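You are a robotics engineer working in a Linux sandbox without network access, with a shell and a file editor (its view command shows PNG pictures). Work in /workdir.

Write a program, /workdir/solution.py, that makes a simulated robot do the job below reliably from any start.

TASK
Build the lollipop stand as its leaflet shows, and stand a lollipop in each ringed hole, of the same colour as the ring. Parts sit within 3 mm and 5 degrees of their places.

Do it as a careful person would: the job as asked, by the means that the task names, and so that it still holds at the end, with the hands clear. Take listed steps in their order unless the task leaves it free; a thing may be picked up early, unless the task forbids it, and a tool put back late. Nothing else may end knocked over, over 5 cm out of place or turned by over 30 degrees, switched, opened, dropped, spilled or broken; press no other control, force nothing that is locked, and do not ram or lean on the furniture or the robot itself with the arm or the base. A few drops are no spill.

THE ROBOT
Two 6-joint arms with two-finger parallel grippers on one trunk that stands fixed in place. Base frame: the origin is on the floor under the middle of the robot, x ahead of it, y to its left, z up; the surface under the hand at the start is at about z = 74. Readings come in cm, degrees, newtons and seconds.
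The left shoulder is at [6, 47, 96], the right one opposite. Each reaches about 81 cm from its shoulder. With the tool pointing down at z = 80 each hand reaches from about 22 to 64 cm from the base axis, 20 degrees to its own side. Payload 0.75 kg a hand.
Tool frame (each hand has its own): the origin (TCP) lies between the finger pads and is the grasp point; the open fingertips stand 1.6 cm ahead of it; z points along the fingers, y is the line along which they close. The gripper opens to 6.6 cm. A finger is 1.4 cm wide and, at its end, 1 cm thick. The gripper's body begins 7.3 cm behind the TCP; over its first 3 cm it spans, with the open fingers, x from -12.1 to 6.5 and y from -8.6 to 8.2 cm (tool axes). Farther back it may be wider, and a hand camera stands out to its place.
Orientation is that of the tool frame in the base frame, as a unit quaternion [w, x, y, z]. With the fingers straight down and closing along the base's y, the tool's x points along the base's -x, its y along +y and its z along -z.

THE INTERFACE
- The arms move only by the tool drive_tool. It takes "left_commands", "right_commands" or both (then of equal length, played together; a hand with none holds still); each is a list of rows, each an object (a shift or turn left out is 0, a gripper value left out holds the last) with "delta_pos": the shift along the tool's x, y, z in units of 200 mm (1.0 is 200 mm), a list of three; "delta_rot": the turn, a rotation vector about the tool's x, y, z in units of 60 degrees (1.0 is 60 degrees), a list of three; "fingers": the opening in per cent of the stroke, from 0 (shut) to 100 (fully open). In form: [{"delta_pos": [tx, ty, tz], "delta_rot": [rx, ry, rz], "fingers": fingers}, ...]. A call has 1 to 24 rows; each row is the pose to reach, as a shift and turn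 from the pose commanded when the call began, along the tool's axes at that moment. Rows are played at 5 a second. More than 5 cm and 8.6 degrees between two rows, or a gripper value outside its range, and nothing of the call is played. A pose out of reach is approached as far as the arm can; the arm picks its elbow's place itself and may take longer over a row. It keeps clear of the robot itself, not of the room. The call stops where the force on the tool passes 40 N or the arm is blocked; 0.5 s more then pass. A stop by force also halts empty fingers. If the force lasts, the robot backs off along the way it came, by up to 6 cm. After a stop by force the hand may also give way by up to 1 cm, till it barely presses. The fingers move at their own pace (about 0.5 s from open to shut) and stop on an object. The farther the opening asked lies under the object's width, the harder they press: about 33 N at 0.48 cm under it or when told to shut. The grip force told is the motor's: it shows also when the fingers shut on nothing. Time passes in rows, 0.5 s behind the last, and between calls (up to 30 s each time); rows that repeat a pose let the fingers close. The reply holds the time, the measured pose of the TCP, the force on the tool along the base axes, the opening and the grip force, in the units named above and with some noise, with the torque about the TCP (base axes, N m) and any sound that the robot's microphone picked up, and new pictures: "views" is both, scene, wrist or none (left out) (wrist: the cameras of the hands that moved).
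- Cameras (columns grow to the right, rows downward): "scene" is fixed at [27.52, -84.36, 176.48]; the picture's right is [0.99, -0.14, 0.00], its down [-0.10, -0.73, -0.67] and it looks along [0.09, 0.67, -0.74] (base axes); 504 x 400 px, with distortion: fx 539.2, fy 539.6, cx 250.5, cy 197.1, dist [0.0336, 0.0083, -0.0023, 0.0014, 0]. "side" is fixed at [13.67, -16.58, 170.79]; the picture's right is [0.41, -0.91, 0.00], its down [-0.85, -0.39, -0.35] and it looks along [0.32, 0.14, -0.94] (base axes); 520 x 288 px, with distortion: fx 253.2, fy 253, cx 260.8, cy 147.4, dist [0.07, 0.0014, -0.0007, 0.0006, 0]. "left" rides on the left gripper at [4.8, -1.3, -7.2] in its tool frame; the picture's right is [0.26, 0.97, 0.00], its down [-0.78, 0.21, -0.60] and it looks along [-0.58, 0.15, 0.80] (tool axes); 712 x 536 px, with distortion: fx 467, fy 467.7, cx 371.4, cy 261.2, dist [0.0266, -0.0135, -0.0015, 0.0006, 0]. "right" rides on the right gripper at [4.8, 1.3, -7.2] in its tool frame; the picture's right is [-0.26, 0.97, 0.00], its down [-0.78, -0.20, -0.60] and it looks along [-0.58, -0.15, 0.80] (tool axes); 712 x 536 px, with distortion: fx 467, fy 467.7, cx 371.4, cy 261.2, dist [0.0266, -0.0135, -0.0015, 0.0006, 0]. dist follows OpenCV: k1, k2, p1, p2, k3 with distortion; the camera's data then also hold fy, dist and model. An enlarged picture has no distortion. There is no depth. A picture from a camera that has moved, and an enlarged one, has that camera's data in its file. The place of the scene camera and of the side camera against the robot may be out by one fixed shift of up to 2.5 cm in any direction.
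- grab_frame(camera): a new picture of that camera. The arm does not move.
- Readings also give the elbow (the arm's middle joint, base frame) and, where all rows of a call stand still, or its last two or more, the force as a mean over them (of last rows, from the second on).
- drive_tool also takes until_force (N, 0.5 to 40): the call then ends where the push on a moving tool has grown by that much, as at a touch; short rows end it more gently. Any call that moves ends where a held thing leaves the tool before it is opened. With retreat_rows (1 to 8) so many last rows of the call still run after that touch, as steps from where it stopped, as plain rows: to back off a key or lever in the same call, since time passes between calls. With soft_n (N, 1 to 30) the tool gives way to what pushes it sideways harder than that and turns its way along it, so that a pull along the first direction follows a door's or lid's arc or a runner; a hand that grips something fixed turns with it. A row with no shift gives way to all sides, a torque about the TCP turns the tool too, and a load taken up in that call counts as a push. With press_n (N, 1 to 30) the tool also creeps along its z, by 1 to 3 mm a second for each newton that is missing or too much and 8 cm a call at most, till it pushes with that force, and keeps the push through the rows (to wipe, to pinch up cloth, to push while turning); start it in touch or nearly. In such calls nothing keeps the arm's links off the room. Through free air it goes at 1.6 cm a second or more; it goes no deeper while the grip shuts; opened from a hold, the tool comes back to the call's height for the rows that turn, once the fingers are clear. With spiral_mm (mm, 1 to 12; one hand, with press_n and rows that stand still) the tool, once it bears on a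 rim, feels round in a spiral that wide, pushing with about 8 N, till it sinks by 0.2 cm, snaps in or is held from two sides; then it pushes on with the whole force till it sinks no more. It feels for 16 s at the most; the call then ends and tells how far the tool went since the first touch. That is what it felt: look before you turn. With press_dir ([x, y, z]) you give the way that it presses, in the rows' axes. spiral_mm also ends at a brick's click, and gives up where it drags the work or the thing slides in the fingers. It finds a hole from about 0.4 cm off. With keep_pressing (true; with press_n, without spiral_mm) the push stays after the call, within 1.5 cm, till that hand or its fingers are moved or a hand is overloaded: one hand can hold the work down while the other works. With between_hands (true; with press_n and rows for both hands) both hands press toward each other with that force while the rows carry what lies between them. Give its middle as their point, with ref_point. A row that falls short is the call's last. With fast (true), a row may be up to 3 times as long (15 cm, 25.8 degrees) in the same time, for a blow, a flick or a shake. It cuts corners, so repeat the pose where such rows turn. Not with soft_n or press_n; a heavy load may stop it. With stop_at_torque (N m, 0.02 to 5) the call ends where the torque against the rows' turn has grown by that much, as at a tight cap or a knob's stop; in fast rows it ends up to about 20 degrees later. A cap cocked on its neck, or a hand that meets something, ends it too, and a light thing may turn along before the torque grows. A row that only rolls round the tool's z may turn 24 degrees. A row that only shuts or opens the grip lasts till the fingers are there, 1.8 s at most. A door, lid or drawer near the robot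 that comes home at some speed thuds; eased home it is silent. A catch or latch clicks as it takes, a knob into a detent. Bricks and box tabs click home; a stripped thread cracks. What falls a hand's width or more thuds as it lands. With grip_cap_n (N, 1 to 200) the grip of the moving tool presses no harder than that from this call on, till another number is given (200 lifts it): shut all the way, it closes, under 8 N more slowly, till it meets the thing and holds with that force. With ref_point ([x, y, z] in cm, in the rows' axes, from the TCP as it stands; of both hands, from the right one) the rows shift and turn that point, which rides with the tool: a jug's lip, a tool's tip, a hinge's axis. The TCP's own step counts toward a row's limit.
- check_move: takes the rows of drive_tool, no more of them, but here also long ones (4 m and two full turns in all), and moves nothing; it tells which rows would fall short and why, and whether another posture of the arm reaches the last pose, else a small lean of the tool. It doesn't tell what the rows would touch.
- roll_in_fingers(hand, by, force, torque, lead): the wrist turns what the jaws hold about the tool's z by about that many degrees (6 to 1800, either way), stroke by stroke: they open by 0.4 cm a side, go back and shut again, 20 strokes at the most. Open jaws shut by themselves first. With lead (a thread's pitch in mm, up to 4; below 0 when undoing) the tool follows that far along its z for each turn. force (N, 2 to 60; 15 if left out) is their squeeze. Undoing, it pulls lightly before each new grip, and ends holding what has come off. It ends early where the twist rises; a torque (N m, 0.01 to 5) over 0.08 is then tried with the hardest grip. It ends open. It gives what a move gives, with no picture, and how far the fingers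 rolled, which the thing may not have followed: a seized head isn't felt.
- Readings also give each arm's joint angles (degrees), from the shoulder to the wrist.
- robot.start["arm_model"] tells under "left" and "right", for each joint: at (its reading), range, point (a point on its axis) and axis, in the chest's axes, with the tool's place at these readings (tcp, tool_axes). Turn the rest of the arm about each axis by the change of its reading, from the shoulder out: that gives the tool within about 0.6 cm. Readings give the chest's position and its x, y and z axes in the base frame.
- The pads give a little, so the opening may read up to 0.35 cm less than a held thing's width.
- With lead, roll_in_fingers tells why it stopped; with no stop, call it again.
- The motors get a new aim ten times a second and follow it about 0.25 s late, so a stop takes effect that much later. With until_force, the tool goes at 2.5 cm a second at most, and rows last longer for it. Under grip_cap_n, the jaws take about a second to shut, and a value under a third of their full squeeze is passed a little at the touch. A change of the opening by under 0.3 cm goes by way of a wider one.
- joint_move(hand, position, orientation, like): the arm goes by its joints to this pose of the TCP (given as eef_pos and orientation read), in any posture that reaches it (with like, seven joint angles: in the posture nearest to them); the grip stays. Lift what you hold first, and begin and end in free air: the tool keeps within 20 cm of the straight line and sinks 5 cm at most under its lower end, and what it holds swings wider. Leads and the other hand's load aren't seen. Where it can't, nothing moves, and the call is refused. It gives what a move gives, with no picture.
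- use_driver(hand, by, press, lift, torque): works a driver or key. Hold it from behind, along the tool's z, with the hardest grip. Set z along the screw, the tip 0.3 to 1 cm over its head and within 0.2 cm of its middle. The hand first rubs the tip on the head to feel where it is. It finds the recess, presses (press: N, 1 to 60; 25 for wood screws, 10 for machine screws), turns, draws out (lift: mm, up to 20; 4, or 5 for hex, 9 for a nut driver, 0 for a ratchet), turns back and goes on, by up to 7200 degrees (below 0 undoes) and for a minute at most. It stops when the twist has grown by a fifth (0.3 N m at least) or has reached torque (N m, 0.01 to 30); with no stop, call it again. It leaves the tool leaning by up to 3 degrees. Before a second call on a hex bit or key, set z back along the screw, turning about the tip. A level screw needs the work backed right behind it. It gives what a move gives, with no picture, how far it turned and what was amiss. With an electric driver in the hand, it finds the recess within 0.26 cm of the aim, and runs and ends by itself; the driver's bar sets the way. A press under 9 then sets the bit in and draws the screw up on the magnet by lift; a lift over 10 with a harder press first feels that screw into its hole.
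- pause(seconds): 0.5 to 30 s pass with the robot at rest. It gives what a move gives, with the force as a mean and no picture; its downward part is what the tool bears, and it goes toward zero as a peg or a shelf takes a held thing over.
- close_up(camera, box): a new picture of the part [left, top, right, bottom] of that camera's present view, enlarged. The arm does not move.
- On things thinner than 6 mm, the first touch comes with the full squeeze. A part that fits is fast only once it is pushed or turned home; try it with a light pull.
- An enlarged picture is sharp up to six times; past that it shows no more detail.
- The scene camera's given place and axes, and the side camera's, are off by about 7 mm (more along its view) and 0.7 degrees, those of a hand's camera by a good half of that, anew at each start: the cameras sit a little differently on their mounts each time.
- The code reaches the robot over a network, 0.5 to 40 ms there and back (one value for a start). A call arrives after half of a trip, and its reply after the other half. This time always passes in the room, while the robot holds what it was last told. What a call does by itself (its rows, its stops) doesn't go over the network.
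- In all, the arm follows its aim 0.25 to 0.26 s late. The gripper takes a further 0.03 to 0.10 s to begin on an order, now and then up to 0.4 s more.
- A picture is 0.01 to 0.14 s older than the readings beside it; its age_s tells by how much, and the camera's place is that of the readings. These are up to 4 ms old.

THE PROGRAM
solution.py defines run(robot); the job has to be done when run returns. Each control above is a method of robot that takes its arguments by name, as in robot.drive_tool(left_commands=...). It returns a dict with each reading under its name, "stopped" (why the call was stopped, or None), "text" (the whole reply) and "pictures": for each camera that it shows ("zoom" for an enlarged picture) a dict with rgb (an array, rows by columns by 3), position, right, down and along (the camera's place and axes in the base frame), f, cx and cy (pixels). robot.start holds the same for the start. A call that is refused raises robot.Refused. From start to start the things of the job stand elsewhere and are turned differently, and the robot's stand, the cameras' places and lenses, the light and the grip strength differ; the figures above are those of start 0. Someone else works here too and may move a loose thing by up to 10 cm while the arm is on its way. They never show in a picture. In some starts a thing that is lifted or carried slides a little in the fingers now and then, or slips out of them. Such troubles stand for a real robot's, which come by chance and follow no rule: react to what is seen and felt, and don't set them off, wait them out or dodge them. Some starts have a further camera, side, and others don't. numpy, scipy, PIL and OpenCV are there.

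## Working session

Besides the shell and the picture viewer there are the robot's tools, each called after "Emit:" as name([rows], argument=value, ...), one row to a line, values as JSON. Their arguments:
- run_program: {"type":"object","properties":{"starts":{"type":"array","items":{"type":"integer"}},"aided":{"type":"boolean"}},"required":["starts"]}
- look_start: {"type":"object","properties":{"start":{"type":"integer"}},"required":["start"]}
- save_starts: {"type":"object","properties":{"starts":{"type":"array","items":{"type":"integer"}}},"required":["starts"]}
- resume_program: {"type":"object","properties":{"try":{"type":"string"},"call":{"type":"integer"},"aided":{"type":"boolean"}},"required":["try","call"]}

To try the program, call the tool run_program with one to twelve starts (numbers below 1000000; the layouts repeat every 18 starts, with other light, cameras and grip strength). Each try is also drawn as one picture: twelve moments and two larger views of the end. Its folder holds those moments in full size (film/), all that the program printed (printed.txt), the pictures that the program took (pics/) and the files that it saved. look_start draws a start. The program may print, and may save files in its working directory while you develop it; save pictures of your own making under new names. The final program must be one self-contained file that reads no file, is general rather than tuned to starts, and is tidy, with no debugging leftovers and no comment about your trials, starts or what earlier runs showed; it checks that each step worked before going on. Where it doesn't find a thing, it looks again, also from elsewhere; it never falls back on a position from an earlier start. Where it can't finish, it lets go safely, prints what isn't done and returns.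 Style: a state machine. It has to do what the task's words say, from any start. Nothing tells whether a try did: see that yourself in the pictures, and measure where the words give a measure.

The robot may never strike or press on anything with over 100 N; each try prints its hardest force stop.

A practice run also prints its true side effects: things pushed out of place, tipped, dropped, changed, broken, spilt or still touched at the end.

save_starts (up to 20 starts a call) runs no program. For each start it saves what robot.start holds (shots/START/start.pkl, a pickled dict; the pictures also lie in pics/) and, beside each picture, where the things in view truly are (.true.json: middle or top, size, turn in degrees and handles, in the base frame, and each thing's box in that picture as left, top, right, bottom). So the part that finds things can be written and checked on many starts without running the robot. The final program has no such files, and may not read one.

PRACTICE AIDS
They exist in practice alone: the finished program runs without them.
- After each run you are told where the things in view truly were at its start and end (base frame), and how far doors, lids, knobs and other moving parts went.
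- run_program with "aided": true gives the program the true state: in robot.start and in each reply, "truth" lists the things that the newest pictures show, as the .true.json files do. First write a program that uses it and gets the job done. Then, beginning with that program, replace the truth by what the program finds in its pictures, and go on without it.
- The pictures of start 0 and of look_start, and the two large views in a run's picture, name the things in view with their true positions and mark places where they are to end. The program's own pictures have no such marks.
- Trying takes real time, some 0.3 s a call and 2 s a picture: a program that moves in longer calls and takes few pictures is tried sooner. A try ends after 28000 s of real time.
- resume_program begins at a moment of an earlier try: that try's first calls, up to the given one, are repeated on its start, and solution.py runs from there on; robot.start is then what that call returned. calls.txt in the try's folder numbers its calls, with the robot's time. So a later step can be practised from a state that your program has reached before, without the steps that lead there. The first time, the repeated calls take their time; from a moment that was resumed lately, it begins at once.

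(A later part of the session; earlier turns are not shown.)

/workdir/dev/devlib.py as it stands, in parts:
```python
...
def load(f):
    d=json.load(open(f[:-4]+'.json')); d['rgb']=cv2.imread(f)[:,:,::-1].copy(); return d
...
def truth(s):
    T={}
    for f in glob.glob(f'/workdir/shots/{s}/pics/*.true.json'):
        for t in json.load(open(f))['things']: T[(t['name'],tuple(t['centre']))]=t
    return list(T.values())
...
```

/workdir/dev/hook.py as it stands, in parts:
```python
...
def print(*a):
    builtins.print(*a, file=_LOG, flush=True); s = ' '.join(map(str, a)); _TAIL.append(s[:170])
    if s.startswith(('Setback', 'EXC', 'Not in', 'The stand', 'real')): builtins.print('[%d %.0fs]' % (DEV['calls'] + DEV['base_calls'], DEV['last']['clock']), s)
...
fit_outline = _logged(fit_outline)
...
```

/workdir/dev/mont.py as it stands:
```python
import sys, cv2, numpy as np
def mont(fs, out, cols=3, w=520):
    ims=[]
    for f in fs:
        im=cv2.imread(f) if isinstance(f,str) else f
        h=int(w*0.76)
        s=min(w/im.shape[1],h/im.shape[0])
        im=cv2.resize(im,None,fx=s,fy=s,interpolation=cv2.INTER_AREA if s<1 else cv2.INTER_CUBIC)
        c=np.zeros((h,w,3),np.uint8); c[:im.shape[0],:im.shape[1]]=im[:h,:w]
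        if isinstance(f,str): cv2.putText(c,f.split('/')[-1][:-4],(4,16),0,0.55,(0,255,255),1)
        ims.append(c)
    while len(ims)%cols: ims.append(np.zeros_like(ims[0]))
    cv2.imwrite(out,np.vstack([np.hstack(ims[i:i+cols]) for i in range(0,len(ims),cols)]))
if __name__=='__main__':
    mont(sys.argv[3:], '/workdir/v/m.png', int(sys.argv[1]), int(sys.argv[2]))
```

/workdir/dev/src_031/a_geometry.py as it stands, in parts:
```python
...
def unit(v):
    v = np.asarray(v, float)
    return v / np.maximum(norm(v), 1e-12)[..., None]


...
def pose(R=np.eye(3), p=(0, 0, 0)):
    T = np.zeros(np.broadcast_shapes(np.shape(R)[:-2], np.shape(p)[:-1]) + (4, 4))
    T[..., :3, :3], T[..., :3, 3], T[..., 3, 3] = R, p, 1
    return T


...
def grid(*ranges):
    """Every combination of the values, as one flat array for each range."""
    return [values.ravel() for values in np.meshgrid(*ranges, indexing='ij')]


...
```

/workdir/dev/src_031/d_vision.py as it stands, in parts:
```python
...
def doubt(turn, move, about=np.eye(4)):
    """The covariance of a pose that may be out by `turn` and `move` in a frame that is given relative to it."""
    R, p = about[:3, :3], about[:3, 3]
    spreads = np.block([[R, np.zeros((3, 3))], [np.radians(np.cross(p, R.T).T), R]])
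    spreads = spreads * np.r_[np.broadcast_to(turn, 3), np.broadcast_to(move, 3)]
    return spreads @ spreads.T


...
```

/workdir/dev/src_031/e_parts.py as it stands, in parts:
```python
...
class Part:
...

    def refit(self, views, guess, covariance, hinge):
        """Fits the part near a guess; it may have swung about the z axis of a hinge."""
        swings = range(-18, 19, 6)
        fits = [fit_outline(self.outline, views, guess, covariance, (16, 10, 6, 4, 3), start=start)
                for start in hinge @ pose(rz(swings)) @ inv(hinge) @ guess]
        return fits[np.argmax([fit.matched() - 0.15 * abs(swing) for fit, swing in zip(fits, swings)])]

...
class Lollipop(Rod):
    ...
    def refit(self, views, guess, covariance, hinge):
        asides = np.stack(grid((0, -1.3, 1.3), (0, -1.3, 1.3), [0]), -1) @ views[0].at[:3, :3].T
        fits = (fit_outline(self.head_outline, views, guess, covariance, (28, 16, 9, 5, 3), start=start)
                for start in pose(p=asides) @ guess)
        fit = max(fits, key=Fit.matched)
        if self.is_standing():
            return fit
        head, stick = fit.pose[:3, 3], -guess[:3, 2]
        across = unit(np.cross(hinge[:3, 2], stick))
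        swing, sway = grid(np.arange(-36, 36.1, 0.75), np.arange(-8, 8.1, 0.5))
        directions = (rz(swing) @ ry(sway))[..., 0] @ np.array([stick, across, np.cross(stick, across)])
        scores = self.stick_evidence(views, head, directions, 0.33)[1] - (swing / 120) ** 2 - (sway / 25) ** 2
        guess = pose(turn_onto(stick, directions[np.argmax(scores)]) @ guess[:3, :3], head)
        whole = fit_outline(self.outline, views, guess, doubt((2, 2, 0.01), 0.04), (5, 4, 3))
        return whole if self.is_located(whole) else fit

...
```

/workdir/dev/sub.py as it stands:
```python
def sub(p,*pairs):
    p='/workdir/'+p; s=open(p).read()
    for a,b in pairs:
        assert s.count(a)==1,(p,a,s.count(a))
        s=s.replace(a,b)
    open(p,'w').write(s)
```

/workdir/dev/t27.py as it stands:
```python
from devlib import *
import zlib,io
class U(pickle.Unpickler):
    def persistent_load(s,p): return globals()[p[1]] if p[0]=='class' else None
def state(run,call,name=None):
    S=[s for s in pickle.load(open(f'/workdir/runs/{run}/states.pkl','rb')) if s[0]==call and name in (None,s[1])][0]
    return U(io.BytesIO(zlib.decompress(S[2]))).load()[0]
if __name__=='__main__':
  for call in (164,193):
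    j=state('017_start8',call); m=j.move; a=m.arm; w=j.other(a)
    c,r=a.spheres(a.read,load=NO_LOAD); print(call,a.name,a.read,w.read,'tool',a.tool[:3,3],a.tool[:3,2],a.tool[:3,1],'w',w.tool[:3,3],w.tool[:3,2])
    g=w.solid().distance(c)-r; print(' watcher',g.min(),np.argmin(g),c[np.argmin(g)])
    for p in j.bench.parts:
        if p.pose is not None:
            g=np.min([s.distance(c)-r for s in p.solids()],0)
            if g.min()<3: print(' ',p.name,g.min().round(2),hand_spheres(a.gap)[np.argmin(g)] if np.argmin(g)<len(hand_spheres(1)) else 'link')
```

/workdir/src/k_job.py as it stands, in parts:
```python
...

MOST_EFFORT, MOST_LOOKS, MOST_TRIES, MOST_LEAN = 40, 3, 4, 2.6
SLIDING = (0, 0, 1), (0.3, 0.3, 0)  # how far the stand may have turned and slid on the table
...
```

View /workdir/v/m.png

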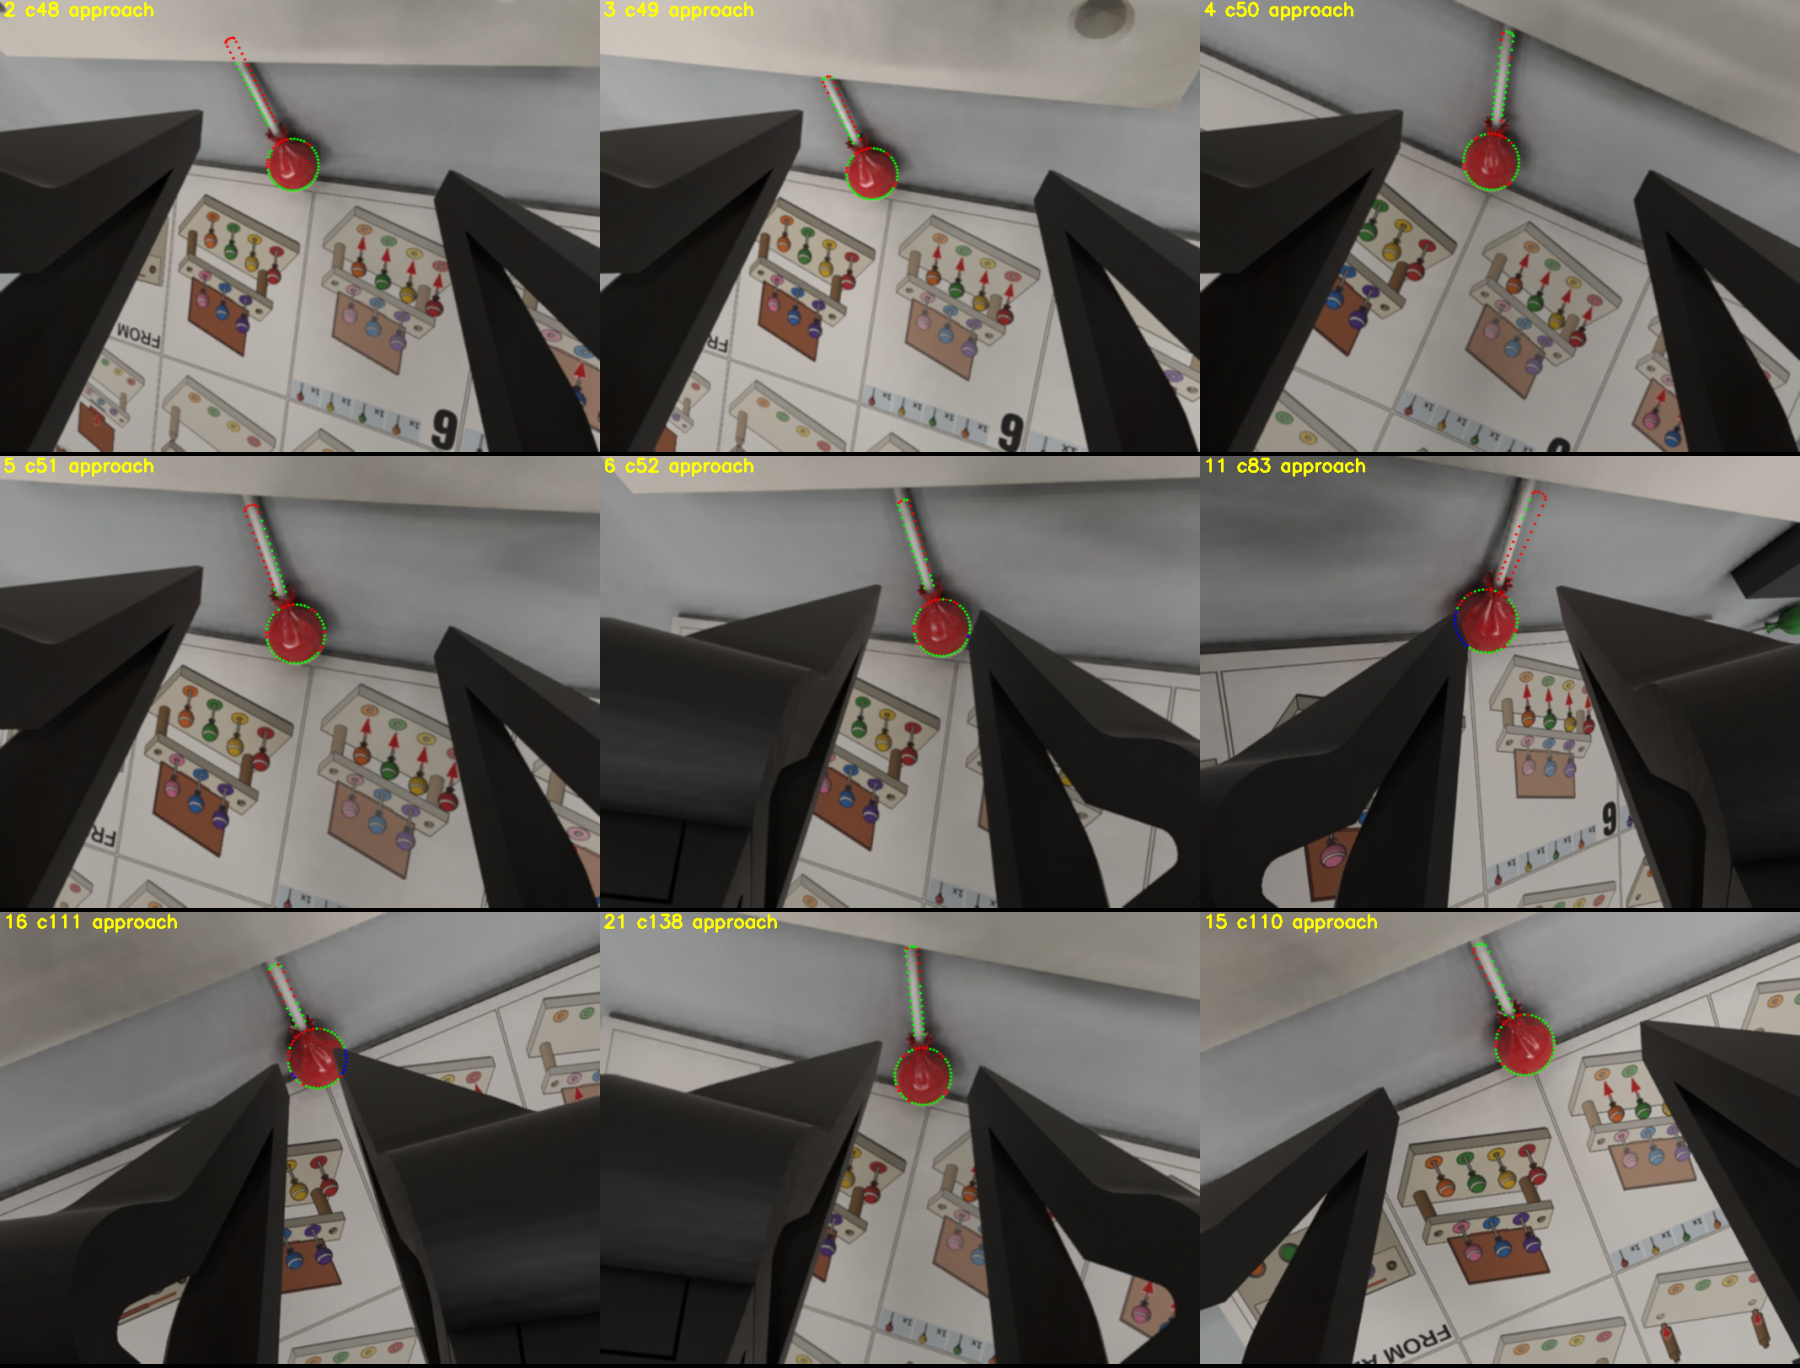

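```bash
cd /workdir; cat src/g_finding.py
```

```text
# ---------------------------------------------------------------- finding things

LEAFLET_WIDTH, LEAFLET_LEAN = 42.0, 25.0
HOLDERS = (24.0, 11.2, 2.0), (15.0, 14.0, 2.0)


def patches(view, colour):
    """The convex outline, in pixels, of each patch of a colour."""
    contours = cv2.findContours(view.mask(colour), cv2.RETR_EXTERNAL, cv2.CHAIN_APPROX_SIMPLE)[0]
    return [2.0 * cv2.convexHull(c)[:, 0] for c in contours if cv2.contourArea(c) >= 12]


def find_board(board, view, level):
    """Finds a board by its rings, given the rough height of its top. The camera's pose may be well out."""
    spots = {}
    for colour in board.rings:
        circles = [cv2.minEnclosingCircle(view.on_level(outline, level)[:, :2].astype(np.float32))
                   for outline in patches(view, colour)]
        spots[colour] = [complex(*centre) for centre, radius in circles if 0.7 < radius / RING_RADIUS < 1.4]
    rings = {colour: complex(*xy) for colour, xy in board.rings.items()}
    guesses = {}
    for a, b in itertools.combinations(rings, 2):
        for p, q in itertools.product(spots[a], spots[b]):
            turn = (q - p) / (rings[b] - rings[a])
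            if 0.8 < abs(turn) < 1.25:
                origin = p - turn * rings[a]
                hits = tuple((c, s) for c in rings for s in spots[c] if abs(origin + turn * rings[c] - s) < 1)
                guesses[hits] = pose(rz(np.angle(turn, deg=True)), (origin.real, origin.imag, level))
    for hits in sorted(guesses, key=len, reverse=True)[:3]:
        points = [(*board.rings[colour], 0) for colour, _ in hits]
        pixels = view.project([(spot.real, spot.imag, level) for _, spot in hits])

        def misses(x):
            return np.r_[(view.project(apply(guesses[hits] @ from_twist(x), points)) - pixels).ravel(), x / 2]
        guess = guesses[hits] @ from_twist(least_squares(misses, np.zeros(6)).x)
        fit = fit_outline(board.outline, [view], guess, doubt(5, 2), (20, 12, 6, 3, 2), 1.2)
        if board.is_seen(fit):
            return fit
    return None


def showing(views, point, most=8):
    """The nearest views that have a point in plain view."""
    return sorted((view for view in views if view.shows(point[None])[0]),
                  key=lambda view: norm(view.at[:3, 3] - point))[:most]


class TableMap:
    """Views laid over a grid of half-centimetre cells that covers the table around the base."""

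    def __init__(self, base, views, xs=(-20, 28), ys=(-52, 56)):
        self.views, self.tints = views, {}
        self.frame = base @ shift(xs[0], ys[0], TABLE - base[2, 3])
        x, y = np.meshgrid(np.arange(0, xs[1] - xs[0], 0.5), np.arange(0, ys[1] - ys[0], 0.5))
        self.points = apply(self.frame, np.stack([x, y, 0 * x], -1))
        picture, self.unseen = self.picture(1.5)
        self.level, self.coloured = picture.mean(-1) / np.median(picture.mean(-1)), hue_saturation(picture)[1] > 0.28
        self.holders, self.leaflet = self.find_holders(), self.find_leaflet()

    def place(self, cell, angle, height=0.0):
        return self.frame @ pose(rz(angle), (cell[0] / 2, cell[1] / 2, height))

    def covers(self, points, margin=0.0):
        xy = apply(inv(self.frame), points)[..., :2]
        return np.all((xy > margin) & (xy < np.array(self.points.shape[1::-1]) / 2 - margin), -1)

    def share_of(self, colour, heights):
        """For each cell, how far the views agree that the colour fills these heights above it."""
        total, count = 0, 0
        for height in heights:
            if height not in self.tints:
                colours, seen = map(np.array, zip(*(view.colours_at(self.points + height * UP) for view in self.views)))
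                self.tints[height] = hue_saturation(colours[seen]), seen
            tints, seen = self.tints[height]
            alike = np.zeros(seen.shape, np.float32)
            alike[seen] = likeness(*tints, colour)
            total, count = total + alike.sum(0), count + seen.sum(0)
        return np.float32(total / (count + 0.5 * len(heights)))

    def picture(self, height):
        """The median colour of each cell, and the cells that no view shows."""
        layers = []
        for view in self.views:
            colours, seen = view.colours_at(self.points + height * UP)
            seen &= angle_between(view.at[:3, 3] - self.points, UP) < 52
            layers.append(np.where(seen[..., None], colours, np.nan))
        layers = np.sort(layers, 0)
        picture = np.take_along_axis(layers, np.sum(np.isfinite(layers), 0)[None] // 2, 0)[0]
        return np.where(np.isnan(picture), np.nanmedian(picture, (0, 1)), picture), np.isnan(picture[..., 0])

    def matches(self, shares, length, width, rounding, count):
        """The best places (cell, angle) of an oblong with rounded corners whose shares exceed those around it."""
        half = math.ceil(math.hypot(length, width)) + 6
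        offsets = np.stack(np.meshgrid(*[np.arange(-half, half + 1) / 2] * 2), -1)
        angles = np.arange(0, 180, min(40 / length, 5) if length > 2 * rounding else 180)
        responses = []
        for angle in angles:
            beyond = np.abs(offsets @ rz(angle)[:2, :2]) - np.array([length, width]) / 2 + rounding
            outside = norm(np.maximum(beyond, 0)) - rounding
            inner, outer = outside <= 0, (outside > 0.7 * rounding) & (outside < 0.7 * rounding + 1.5)
            responses.append(cv2.filter2D(shares, -1, inner / inner.sum() - outer / outer.sum(),
                                          borderType=cv2.BORDER_CONSTANT))
        best, turns, found = np.max(responses, 0), np.argmax(responses, 0), []
        for _ in range(count):
            _, value, _, cell = cv2.minMaxLoc(best)
            if value > 0.15:
                found.append((cell, angles[turns[cell[::-1]]]))
            cv2.circle(best, cell, 6, 0, -1)
        return found

    def strokes(self, colour, heights, length, width, count):
        return self.matches(self.share_of(colour, heights), length, width, width / 2, count)

    def find_holders(self):
        darkness, holders = np.clip((0.8 - self.level) / 0.25, 0, 1 - 0.7 * self.coloured), []
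        for size in HOLDERS:
            for cell, angle in self.matches(darkness, *size[:2], 0, 1):
                holders.append(Solid(self.place(cell, angle, size[2] / 2), np.array(size) / 2 + [0.1, 0.1, 0]))
                darkness[holders[-1].distance(self.points) < 1] = 0
        return holders

    def is_over_holder(self, point):
        return any(holder.distance(np.r_[point[:2], TABLE + 1][None])[0] <= 0 for holder in self.holders)

    def clutter(self, known):
        """Solids for what else is on the table, and a flat one for all that is not bare table."""
        apart, off_holders = (clearance(self.points[..., None, :], 0, solids) > 3 for solids in (known, self.holders))
        bulky = Relief(self.frame, smoothed(smoothed((self.unseen | self.coloured) & apart, 1, 4), 9, 6), 4.5)
        sweets = smoothed((self.level < 0.4) & apart & off_holders, 6, 6)
        trays = [block(self.place((x, y), 0), (-2.5, depth / 2 + 2.5), (-1.5, width / 2 + 1.5), (0, 6))
                 for x, y, depth, width, _ in cv2.connectedComponentsWithStats(np.uint8(sweets))[2][1:] if x > 0]
        marked = Relief(self.frame, (self.unseen | smoothed((self.level < 0.7) | self.coloured, 5, 1)) & apart, 0)
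        return [*self.holders, *trays, bulky, self.leaflet], marked

    def find_leaflet(self):
        """The leaning leaflet, found by the foot and sides of its creamy paper; else a wall across the back."""
        picture, _ = self.picture(0.2)
        warmth = np.float32((picture[..., 0] - picture[..., 2]) / picture.mean(-1))
        sideways, backward = (np.clip((np.roll(warmth, -2, k) - np.roll(warmth, 2, k)) / 0.04, -1, 1) for k in (0, 1))
        cells, first = round(LEAFLET_WIDTH), round(0.6 * warmth.shape[1])
        side = np.roll(cv2.blur(sideways, (12, 3)), -8, 1)
        scores = cv2.blur(backward, (3, 2 * cells)) + 0.15 * (np.roll(side, cells, 0) - np.roll(side, -cells, 0))
        _, best, _, (column, row) = cv2.minMaxLoc(scores[:, first:-14])
        if best < 0.5:
            return block(self.place((first + 8, 0), 0), (0, 60), (-50, 150), (0, 27))
        foot, half = self.place((first + column - 1, row), 0), LEAFLET_WIDTH / 2 + 0.5
        return block(foot @ pose(ry(LEAFLET_LEAN)), (0, 30), (-half, half), (0, 31))


def disc(diameter):
    return cv2.getStructuringElement(cv2.MORPH_ELLIPSE, (round(2 * diameter) | 1,) * 2)


def smoothed(mask, hole, speck):
    """A table mask without the holes and the specks of up to these widths."""
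    closed = cv2.morphologyEx(np.uint8(mask), cv2.MORPH_CLOSE, disc(hole))
    return cv2.morphologyEx(closed, cv2.MORPH_OPEN, disc(speck)) > 0


def find_sign(sign, table):
    """Finds the sign standing upright."""
    fits = []
    for cell, angle in table.strokes('print', (3.5, 5, 6.5, 11.8), 2 * sign.half_width, 1.2, 14):
        guess = table.place(cell, angle - 90, 2.3)
        views = showing(table.views, apply(guess, (0, 0, 7)), 8)
        if views:
            fits.append(fit_outline(sign.outline, views, guess, doubt((0.5, 2, 5), (0.7, 1, 0.3)), (20, 12, 8, 5, 3)))
    fits = [fit for fit in fits if sign.is_seen(fit) and fit.share('top', 'side', 'foot') > 0.6]
    return max(fits, key=Fit.matched, default=NOT_FOUND)


def find_post(post, table, is_free):
    """Finds a post that stands in a hole or lies on the table."""
    guesses = [table.place(cell, 0, 2.2 + post.half) for cell, _ in table.strokes('wood', (4, 6, 8), 2, 2, 6)]
    guesses += [table.place(cell, angle, height) @ pose(ry(90))
                for height in (1, 3.3) for cell, angle in table.strokes('wood', (height,), 8, 2, 3)]
    fits = []
    for guess in guesses:
        views = showing(table.views, guess[:3, 3], 6)
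        if views and is_free(guess[:3, 3]):
            turn = (1, 1, 0.01) if guess[2, 2] > 0.9 else (8, 3, 0.01)
            fits.append(fit_outline(post.outline, views, guess, doubt(turn, 0.7), (16, 10, 6, 4, 3)))
    return max(filter(post.is_seen, fits), key=Fit.share, default=NOT_FOUND)


def resting_stick(lollipop, views, head):
    """The likeliest direction of the stick of a lollipop at rest, and the evidence for it."""
    lowest = math.degrees(math.asin(min((head[2] - TABLE - lollipop.stick_radius) / lollipop.length, 1)))
    azimuth, dip = grid(np.arange(0, 360, 2.5), np.arange(lowest, -7, -3))
    directions = (rz(azimuth) @ ry(dip))[..., 0]
    neck, stick = lollipop.stick_evidence(views, head, directions, 0.42)
    evidence = stick * (0.3 + neck) + 0.2 * (dip == lowest) + 0.3 * (dip == 90)
    return directions[np.argmax(evidence)], evidence.max()


def find_lollipop(lollipop, table, is_free):
    """Finds a lollipop at rest by its round head, at any height where one may lie or stand, and by its stick."""
    tried, best = [], (0, NOT_FOUND)
    for height in (1.35, 3.6, 8.1, 12.7, 17.4):
        for cell, _ in table.strokes(lollipop.colour, (height,), 2.4, 2.4, 8 if height < 10 else 3):
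            guess = table.place(cell, 0, height)
            views = showing(table.views, guess[:3, 3], 6)
            if not views or not is_free(guess[:3, 3]):
                continue
            fit = fit_outline(lollipop.head_outline, views, guess, doubt(0.01, (0.7, 0.7, 1)), (16, 10, 6, 4, 3))
            head = fit.pose[:3, 3].copy()
            rise = head[2] - TABLE - lollipop.resting[2, 3]
            is_seen = lollipop.is_seen(fit, 0.3 if rise > 5 and table.is_over_holder(head) else 0.45)
            if not is_seen or not is_free(head) or rise < -1 or any(norm(head - p) < 0.7 for p in tried):
                continue
            tried.append(fit.pose[:3, 3])
            head[2] -= rise * (rise < 0.6)
            direction, evidence = resting_stick(lollipop, views, head)
            score = fit.share() * evidence * min(len(views), 3) ** 0.5 * (0.6 if height > 10 else 1)
            dev_print('      ?', lollipop.colour, head, direction, '%.2f %.2f' % (fit.share(), evidence), len(views))
            if evidence > 0.4 and score > best[0]:
                guess = pose(rz(heading(direction)) @ ry(-angle_between(direction, -UP)), head)
                spreads = ((3, 0.5, 0.01), (0.05, 0.3, 0.3)) if rise < 0.6 else ((2, 2, 0.01), 0.3)
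                best = score, fit_outline(lollipop.outline, views, guess, doubt(*spreads), (4, 3, 2))
    return best[1]


def calibrate(arms, sightings, base):
    """Fits the arms' errors and the base's pose to its poses in the cameras; returns it and each view's misfit."""
    count = len(ERROR_SPREAD)
    groups = []
    for arm in arms:
        own = [(view, fit) for view, fit in sightings if view.arm == arm.name]
        spreads = [np.linalg.inv(fit.information) + np.diag([0.15] * 3 + [0.03] * 3) ** 2 for _, fit in own]
        groups.append((np.array([view.joints for view, _ in own]).reshape(-1, 6),
                       np.array([fit.pose for _, fit in own]).reshape(-1, 4, 4),
                       np.array([np.linalg.inv(np.linalg.cholesky(s)) for s in spreads]).reshape(-1, 6, 6)))

    def placed(x):
        return base @ pose(rz(x[-1]), x[-4:-1])

    def misfits(x):
        rows = []
        for i, (arm, (q, seen, weights)) in enumerate(zip(arms, groups)):
            arm.calibrate(x[i * count:(i + 1) * count] * ERROR_SPREAD)
            if len(q):
                twists = to_twist(inv(arm.chain.tool(q) @ arm.camera @ seen) @ placed(x))
                rows.append((weights @ twists[..., None])[..., 0])
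        return np.vstack(rows)

    def residuals(x):
        misses = misfits(x).ravel()
        return np.r_[misses / (1 + (misses / 3) ** 2) ** 0.25, x[:-4], (placed(x)[2, 3] - TABLE - Base.size[2]) / 0.3]

    x = least_squares(residuals, np.r_[np.concatenate([arm.errors / ERROR_SPREAD for arm in arms]), [0] * 4]).x
    return placed(x), np.sqrt(np.mean(misfits(x) ** 2, 1))
```

```bash
cd /workdir/dev; cat > t65.py <<'EOF'
from t27 import *
# elevation of sticks before/after each approach fit
import collections
rows=[]
for run in sorted(glob.glob('/workdir/runs/03[0-2]_*')):
    try: F=pickle.load(open(run+'/fits.pkl','rb'))
    except Exception: continue
    out=[]
    for i,f in enumerate(F):
        if f['kind']=='Lollipop' and f['state']=='approach' and (i==0 or F[i-1]['state']!='approach' or 1):
            e=lambda T: np.degrees(np.arcsin(-T[2,2]))
            if abs(e(f['guess'])+8.8)>2.5 or abs(e(f['pose'])+8.8)>2.5: out.append('%d %s %.0f>%.0f'%(i,f['name'][:3],e(f['guess']),e(f['pose'])))
    print(os.path.basename(run),'; '.join(out))
EOF
python3 t65.py
```

```text
030_start121 0 yel -8>-12; 1 yel -12>-12; 2 pur -2>-3; 3 pur -3>-4; 4 pur -3>-8; 63 blu -9>-6; 64 blu -6>-6
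030_start125 6 ora -8>-12; 7 ora -12>-12; 88 ora -12>-10; 122 red -9>-12; 123 red -12>-12
031_start118 70 pur -17>-15; 71 pur -15>-15
031_start119 1 blu -7>-6; 2 blu -6>-6; 7 red -9>-11; 8 red -11>-11; 109 gre -9>-15; 110 gre -15>-15
031_start120 2 yel -6>-8
031_start122 76 pur -9>-4; 77 pur -4>-4
031_start123 3 yel -6>-6
031_start124 53 pin -11>-11
032_start126 0 ora -9>-3; 1 ora -3>-3; 58 blu 3>-4; 59 blu -4>-5; 85 gre -9>-13; 86 gre -13>-13
032_start128 79 pur -9>-14; 80 pur -14>-14; 113 red -9>-5; 114 red -5>-4
032_start129 0 blu -9>-13; 1 blu -13>-13; 2 pur 3>-2; 3 pur -2>-2; 4 gre -8>-11; 5 gre -11>-11; 104 red -88>-88; 105 red -88>-88
032_start130 52 pin -25>-22; 53 pin -22>-23; 106 yel -86>-86; 107 yel -86>-86
032_start132 0 pin -3>-3; 1 pin -3>-3; 2 red -8>-3; 3 red -3>5; 4 red 5>6; 5 red 6>7; 6 red 7>7; 7 red -8>-3; 8 red -3>6; 9 red 6>6; 10 red 6>5; 11 red 5>5; 12 red -8>-4; 13 red -4>5; 14 red 5>6; 15 red 6>6; 16 red 6>7; 17 red -8>-3; 18 red -3>6; 19 red 6>6; 20 red 6>4; 21 red 4>5; 23 red -8>-2; 24 red -2>5; 25 red 5>5; 26 red 5>6; 27 red 6>5; 28 red -8>-6; 29 red -6>-6; 30 red -6>-6
032_start135 0 pin -9>-13; 1 pin -13>-13; 2 blu -9>-2; 3 blu -2>-2; 4 pur -9>-13; 5 pur -13>-12; 9 gre -11>-11; 110 yel -9>-6; 111 yel -6>-6
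```

```bash
cd /workdir/dev; python3 - <<'EOF'
from sub import sub
sub('src/e_parts.py',("""        head, stick = fit.pose[:3, 3], -guess[:3, 2]
        across = unit(np.cross(hinge[:3, 2], stick))
        swing, sway = grid(np.arange(-36, 36.1, 0.75), np.arange(-8, 8.1, 0.5))
""","""        head, stick, play = fit.pose[:3, 3], -guess[:3, 2], 8 if self.pose is None else 0
        across = unit(np.cross(hinge[:3, 2], stick))
        swing, sway = grid(np.arange(-36, 36.1, 0.75), np.arange(-play, play + 0.1, 0.5))
"""),
("""        whole = fit_outline(self.outline, views, guess, doubt((2, 2, 0.01), 0.04), (5, 4, 3))
""","""        covariance = doubt((0.1 + play / 4, 0.1 + play / 4, 2), 0.04, pose(guess[:3, :3].T @ hinge[:3, :3]))
        whole = fit_outline(self.outline, views, guess, covariance, (5, 4, 3))
"""),
("""    def refit(self, views, guess, covariance, hinge):
        asides""","""    def refit(self, views, guess, covariance, hinge):
        \"\"\"Fits the head, then the stick. On the table the stick keeps its slope, which one view does not tell.\"\"\"
        asides"""))
sub('src/k_job.py',("MOST_LEAN = 40,","MOST_LEAN = 60,"))
EOF
cat t56.py t58.py t60.py brief.sh; ./brief.sh 032_start135
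```

```text
from t27 import *
r,c0,c1=sys.argv[1],int(sys.argv[2]),int(sys.argv[3])
L=pickle.load(open(f'/workdir/runs/{r}/log.pkl','rb')); j=state(r,c0); print('trail',[a.trail for a in j.arms])
for c,name,kw,rep in L:
    if c0<c<=c1 and 'cmd' in rep:
        n,cmd,read=rep['cmd']; a=j.arms[n=='left']
        print(c,n,len(kw[n+'_commands']),'read',read,'dq',cmd-read,'tool',a.chain.tool(read)[:3,3],'cmd',a.chain.tool(cmd)[:3,3],'F',rep[n+'_wrist_force'])
from t27 import *
def what(r,c0,c,name=None):
    L={x[0]:x for x in pickle.load(open(f'/workdir/runs/{r}/log.pkl','rb'))}; j=state(r,c0,name); n,cmd,read=L[c][3]['cmd']; a=j.arms[n=='left']
    cs,rs=a.spheres(read); print(r,c,'tool',a.chain.tool(read)[:3,3],a.chain.tool(read)[:3,2])
    for p in j.bench.parts:
        if p.pose is not None:
            g=np.min([s.distance(cs)-rs for s in p.solids()],0)
            if g.min()<1.5: print('  ',p.name,g.min().round(2),'sphere',np.argmin(g),apply(inv(a.chain.tool(read)),cs[np.argmin(g)]),'in part',apply(inv(p.pose),cs[np.argmin(g)]))
    for s in j.bench.clutter+[a.other.solid()]:
        g=s.distance(cs)-rs
        if g.min()<1.5: print('  ',type(s).__name__,g.min())
    return j,a,L
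from t27 import *
def table_of(run):
    S=pickle.load(open(f'/workdir/runs/{run}/states.pkl','rb')); c=[s[0] for s in S if s[1]=='choose'][0]
    j=state(run,c,'choose'); V=[open_view(d) for d in run_views(run) if 0<d['call']<=c]
    return j,TableMap(j.base.pose,V),V
def show(t,layers):
    pic,un=t.picture(1.5); im=np.clip(pic/np.median(pic)*170,0,255).astype(np.uint8)[:,:,::-1].copy(); im[un]=(90,0,90)
    im=cv2.resize(im,None,fx=4,fy=4,interpolation=cv2.INTER_NEAREST)
    for m,c in layers:
        cs=cv2.findContours(cv2.resize(np.uint8(m),None,fx=4,fy=4,interpolation=cv2.INTER_NEAREST),cv2.RETR_LIST,cv2.CHAIN_APPROX_NONE)[0]; cv2.drawContours(im,cs,-1,c,1)
    return im.transpose(1,0,2)[::-1,::-1].copy()
if __name__=='__main__':
    ims=[]
    for run in sys.argv[1:]:
        j,t,V=table_of(run); b=j.bench; b.clutter=[]; cl,marked=t.clutter(b.things())
        ims.append(show(t,[(marked.gaps<=0,(0,255,0)),(cl[-2].gaps<=0,(0,0,255)),(clearance(t.points[...,None,:],0,cl[2:-2])<=0.01,(255,255,0))])); cv2.putText(ims[-1],run,(4,16),0,0.55,(0,255,255),1)
    while len(ims)%2: ims.append(ims[0]*0)
    cv2.imwrite('/workdir/v/m.png',np.vstack([np.hstack(ims[i:i+2]) for i in range(0,len(ims),2)]))
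#!/bin/sh
# brief.sh RUN... : one line for each move
for r in "$@"; do echo "== $r"; awk '/^\[/ && /approach/ {gsub(/ lollipop|array|np.float64/,""); printf "\n%s", $0; next} /Setback|EXC|lean|swept/ {printf " | %s", $0; next} /^\[/ && /line_up|survey|regain|inspect/ {printf " %s", $3}' runs/$r/log.txt | tr -s ' ' | cut -c1-230; echo; done
== 032_start135
awk: fatal: cannot open file `runs/032_start135/log.txt' for reading: No such file or directory
```

```bash
cd /workdir; dev/brief.sh 032_start135; ls runs/032_start135 runs/032_start135/film; cd dev; rm -f ../v/m.png; python3 t60.py 032_start135 032_start126
```

```text
== 032_start135

[37 96s] approach ('pink', 'left', 7.6, ([27.82, 12.87]), 'h0')
[49 136s] approach ('blue', 'left', 10.0, ([50.2 , 35.48]), 'h3')
[59 158s] approach ('purple', 'left', 11.0, ([32.7 , 35.39]), 'h3') | Setback: the purple lollipop has slipped out of the fingers. survey
[85 216s] approach ('purple', 'left', 11.3, ([30.25, 35.39]), 'h2')
[97 262s] approach ('green', 'left', 7.6, ([62.72, 40.56]), 'h0')
[107 289s] approach ('red', 'right', 9.8, ([ 50.52, -17.01]), 'h0')
[119 322s] approach ('post', 'right', 1.0, 'seat', 'h0') line_up line_up
[149 422s] approach ('post', 'right', 0.6, 'seat', 'h0') line_up line_up
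[188 525s] approach ('shelf', 'left', 1.1, 'seat', 'h0') line_up
[211 583s] approach ('sign', 'right', 0.8, 'seat', 'h0') line_up
[232 636s] approach ('pink', 'left', 0.6, 'seat', 'h0') line_up
[249 676s] approach ('blue', 'left', 0.5, 'seat', 'h0') line_up
[266 722s] approach ('purple', 'left', 0.5, 'seat', 'h0') line_up
[283 768s] approach ('orange', 'left', 4.4, 'seat', 'h0') line_up
[304 818s] approach ('green', 'left', 0.6, 'seat', 'h0') line_up
[321 860s] approach ('yellow', 'left', 6.1, ([30.39, 7.89]), 'h0')
[333 893s] approach ('yellow', 'left', 0.6, 'seat', 'h0') line_up
[351 935s] approach ('red', 'right', 7.2, ([30.47, -7.11]), 'h0')
[363 970s] approach ('red', 'left', 1.1, 'seat', 'h0') line_up inspect | lean [np.float64(4.099085228895589)]
[390 1043s] approach ('sign', 'left', 0.1, ([47.36, 1.99]), 'straighten2.0') inspect | lean [np.float64(4.099085228895589), np.float64(3.680208035340044)]
[403 1085s] approach ('sign', 'left', 0.1, ([47.4, 2. ]), 'straighten2.0') inspect | lean [np.float64(4.099085228895589), np.float64(3.680208035340044), np.float64(-2.0758566872925286)]

runs/032_start135:
calls.txt
film
film.png
fits.pkl
log.pkl
log.txt
pics
printed.txt
solution.py
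states.pkl
views.pkl

runs/032_start135/film:
00_0s.png
01_39s.png
02_76s.png
03_111s.png
04_164s.png
05_244s.png
06_371s.png
07_515s.png
08_713s.png
09_837s.png
10_985s.png
11_1138s.png
```

View /workdir/v/m.png

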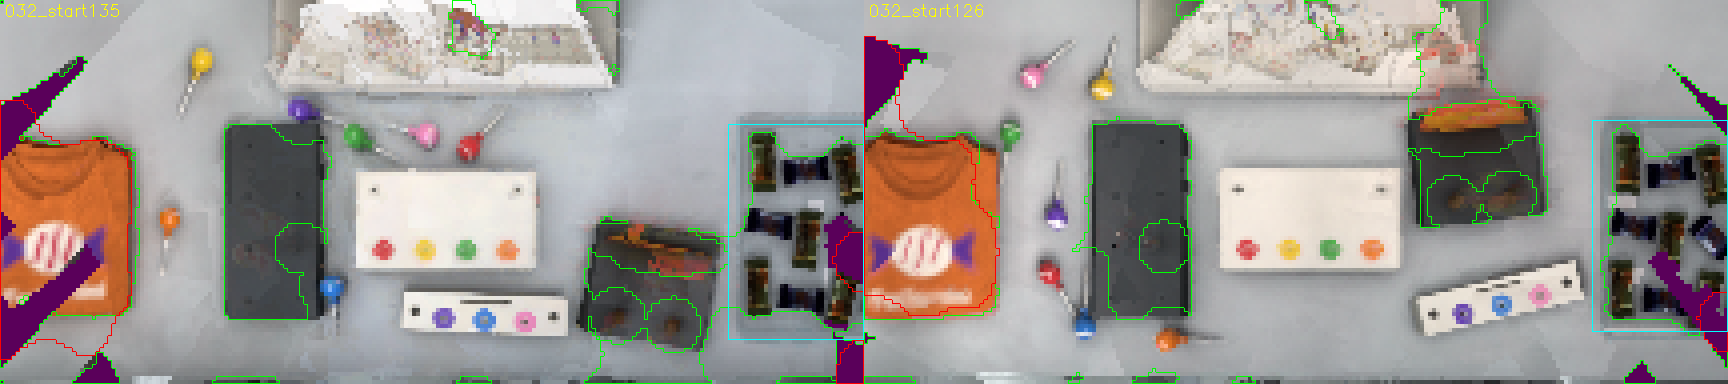

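```bash
cd /workdir/dev; rm -f ../v/m.png; cat ../runs/032_start135/printed.txt | tail -5 | cut -c1-300; python3 - <<'EOF'
from devlib import *
fs=sorted(glob.glob('/workdir/runs/032_start135/film/*.png'))
print(cv2.imread(fs[0]).shape)
mont([cv2.imread(f) for f in fs],'/workdir/v/m.png',4,480)
for t in truth(9):
    if 'shirt' in t['name']: print(t['name'],t['centre'],t.get('turn'),t.get('size'))
EOF
```

```text
[66 174s] Setback: the purple lollipop has slipped out of the fingers.
[417 1138s] The stand is built and filled.
filled 11
[417 1138s] real 1146 s, cpu 105 s
(400, 640, 3)
folded orange t-shirt [42.0, 49.5, 77.1] None [18.9, 22.9, 2.1]
```

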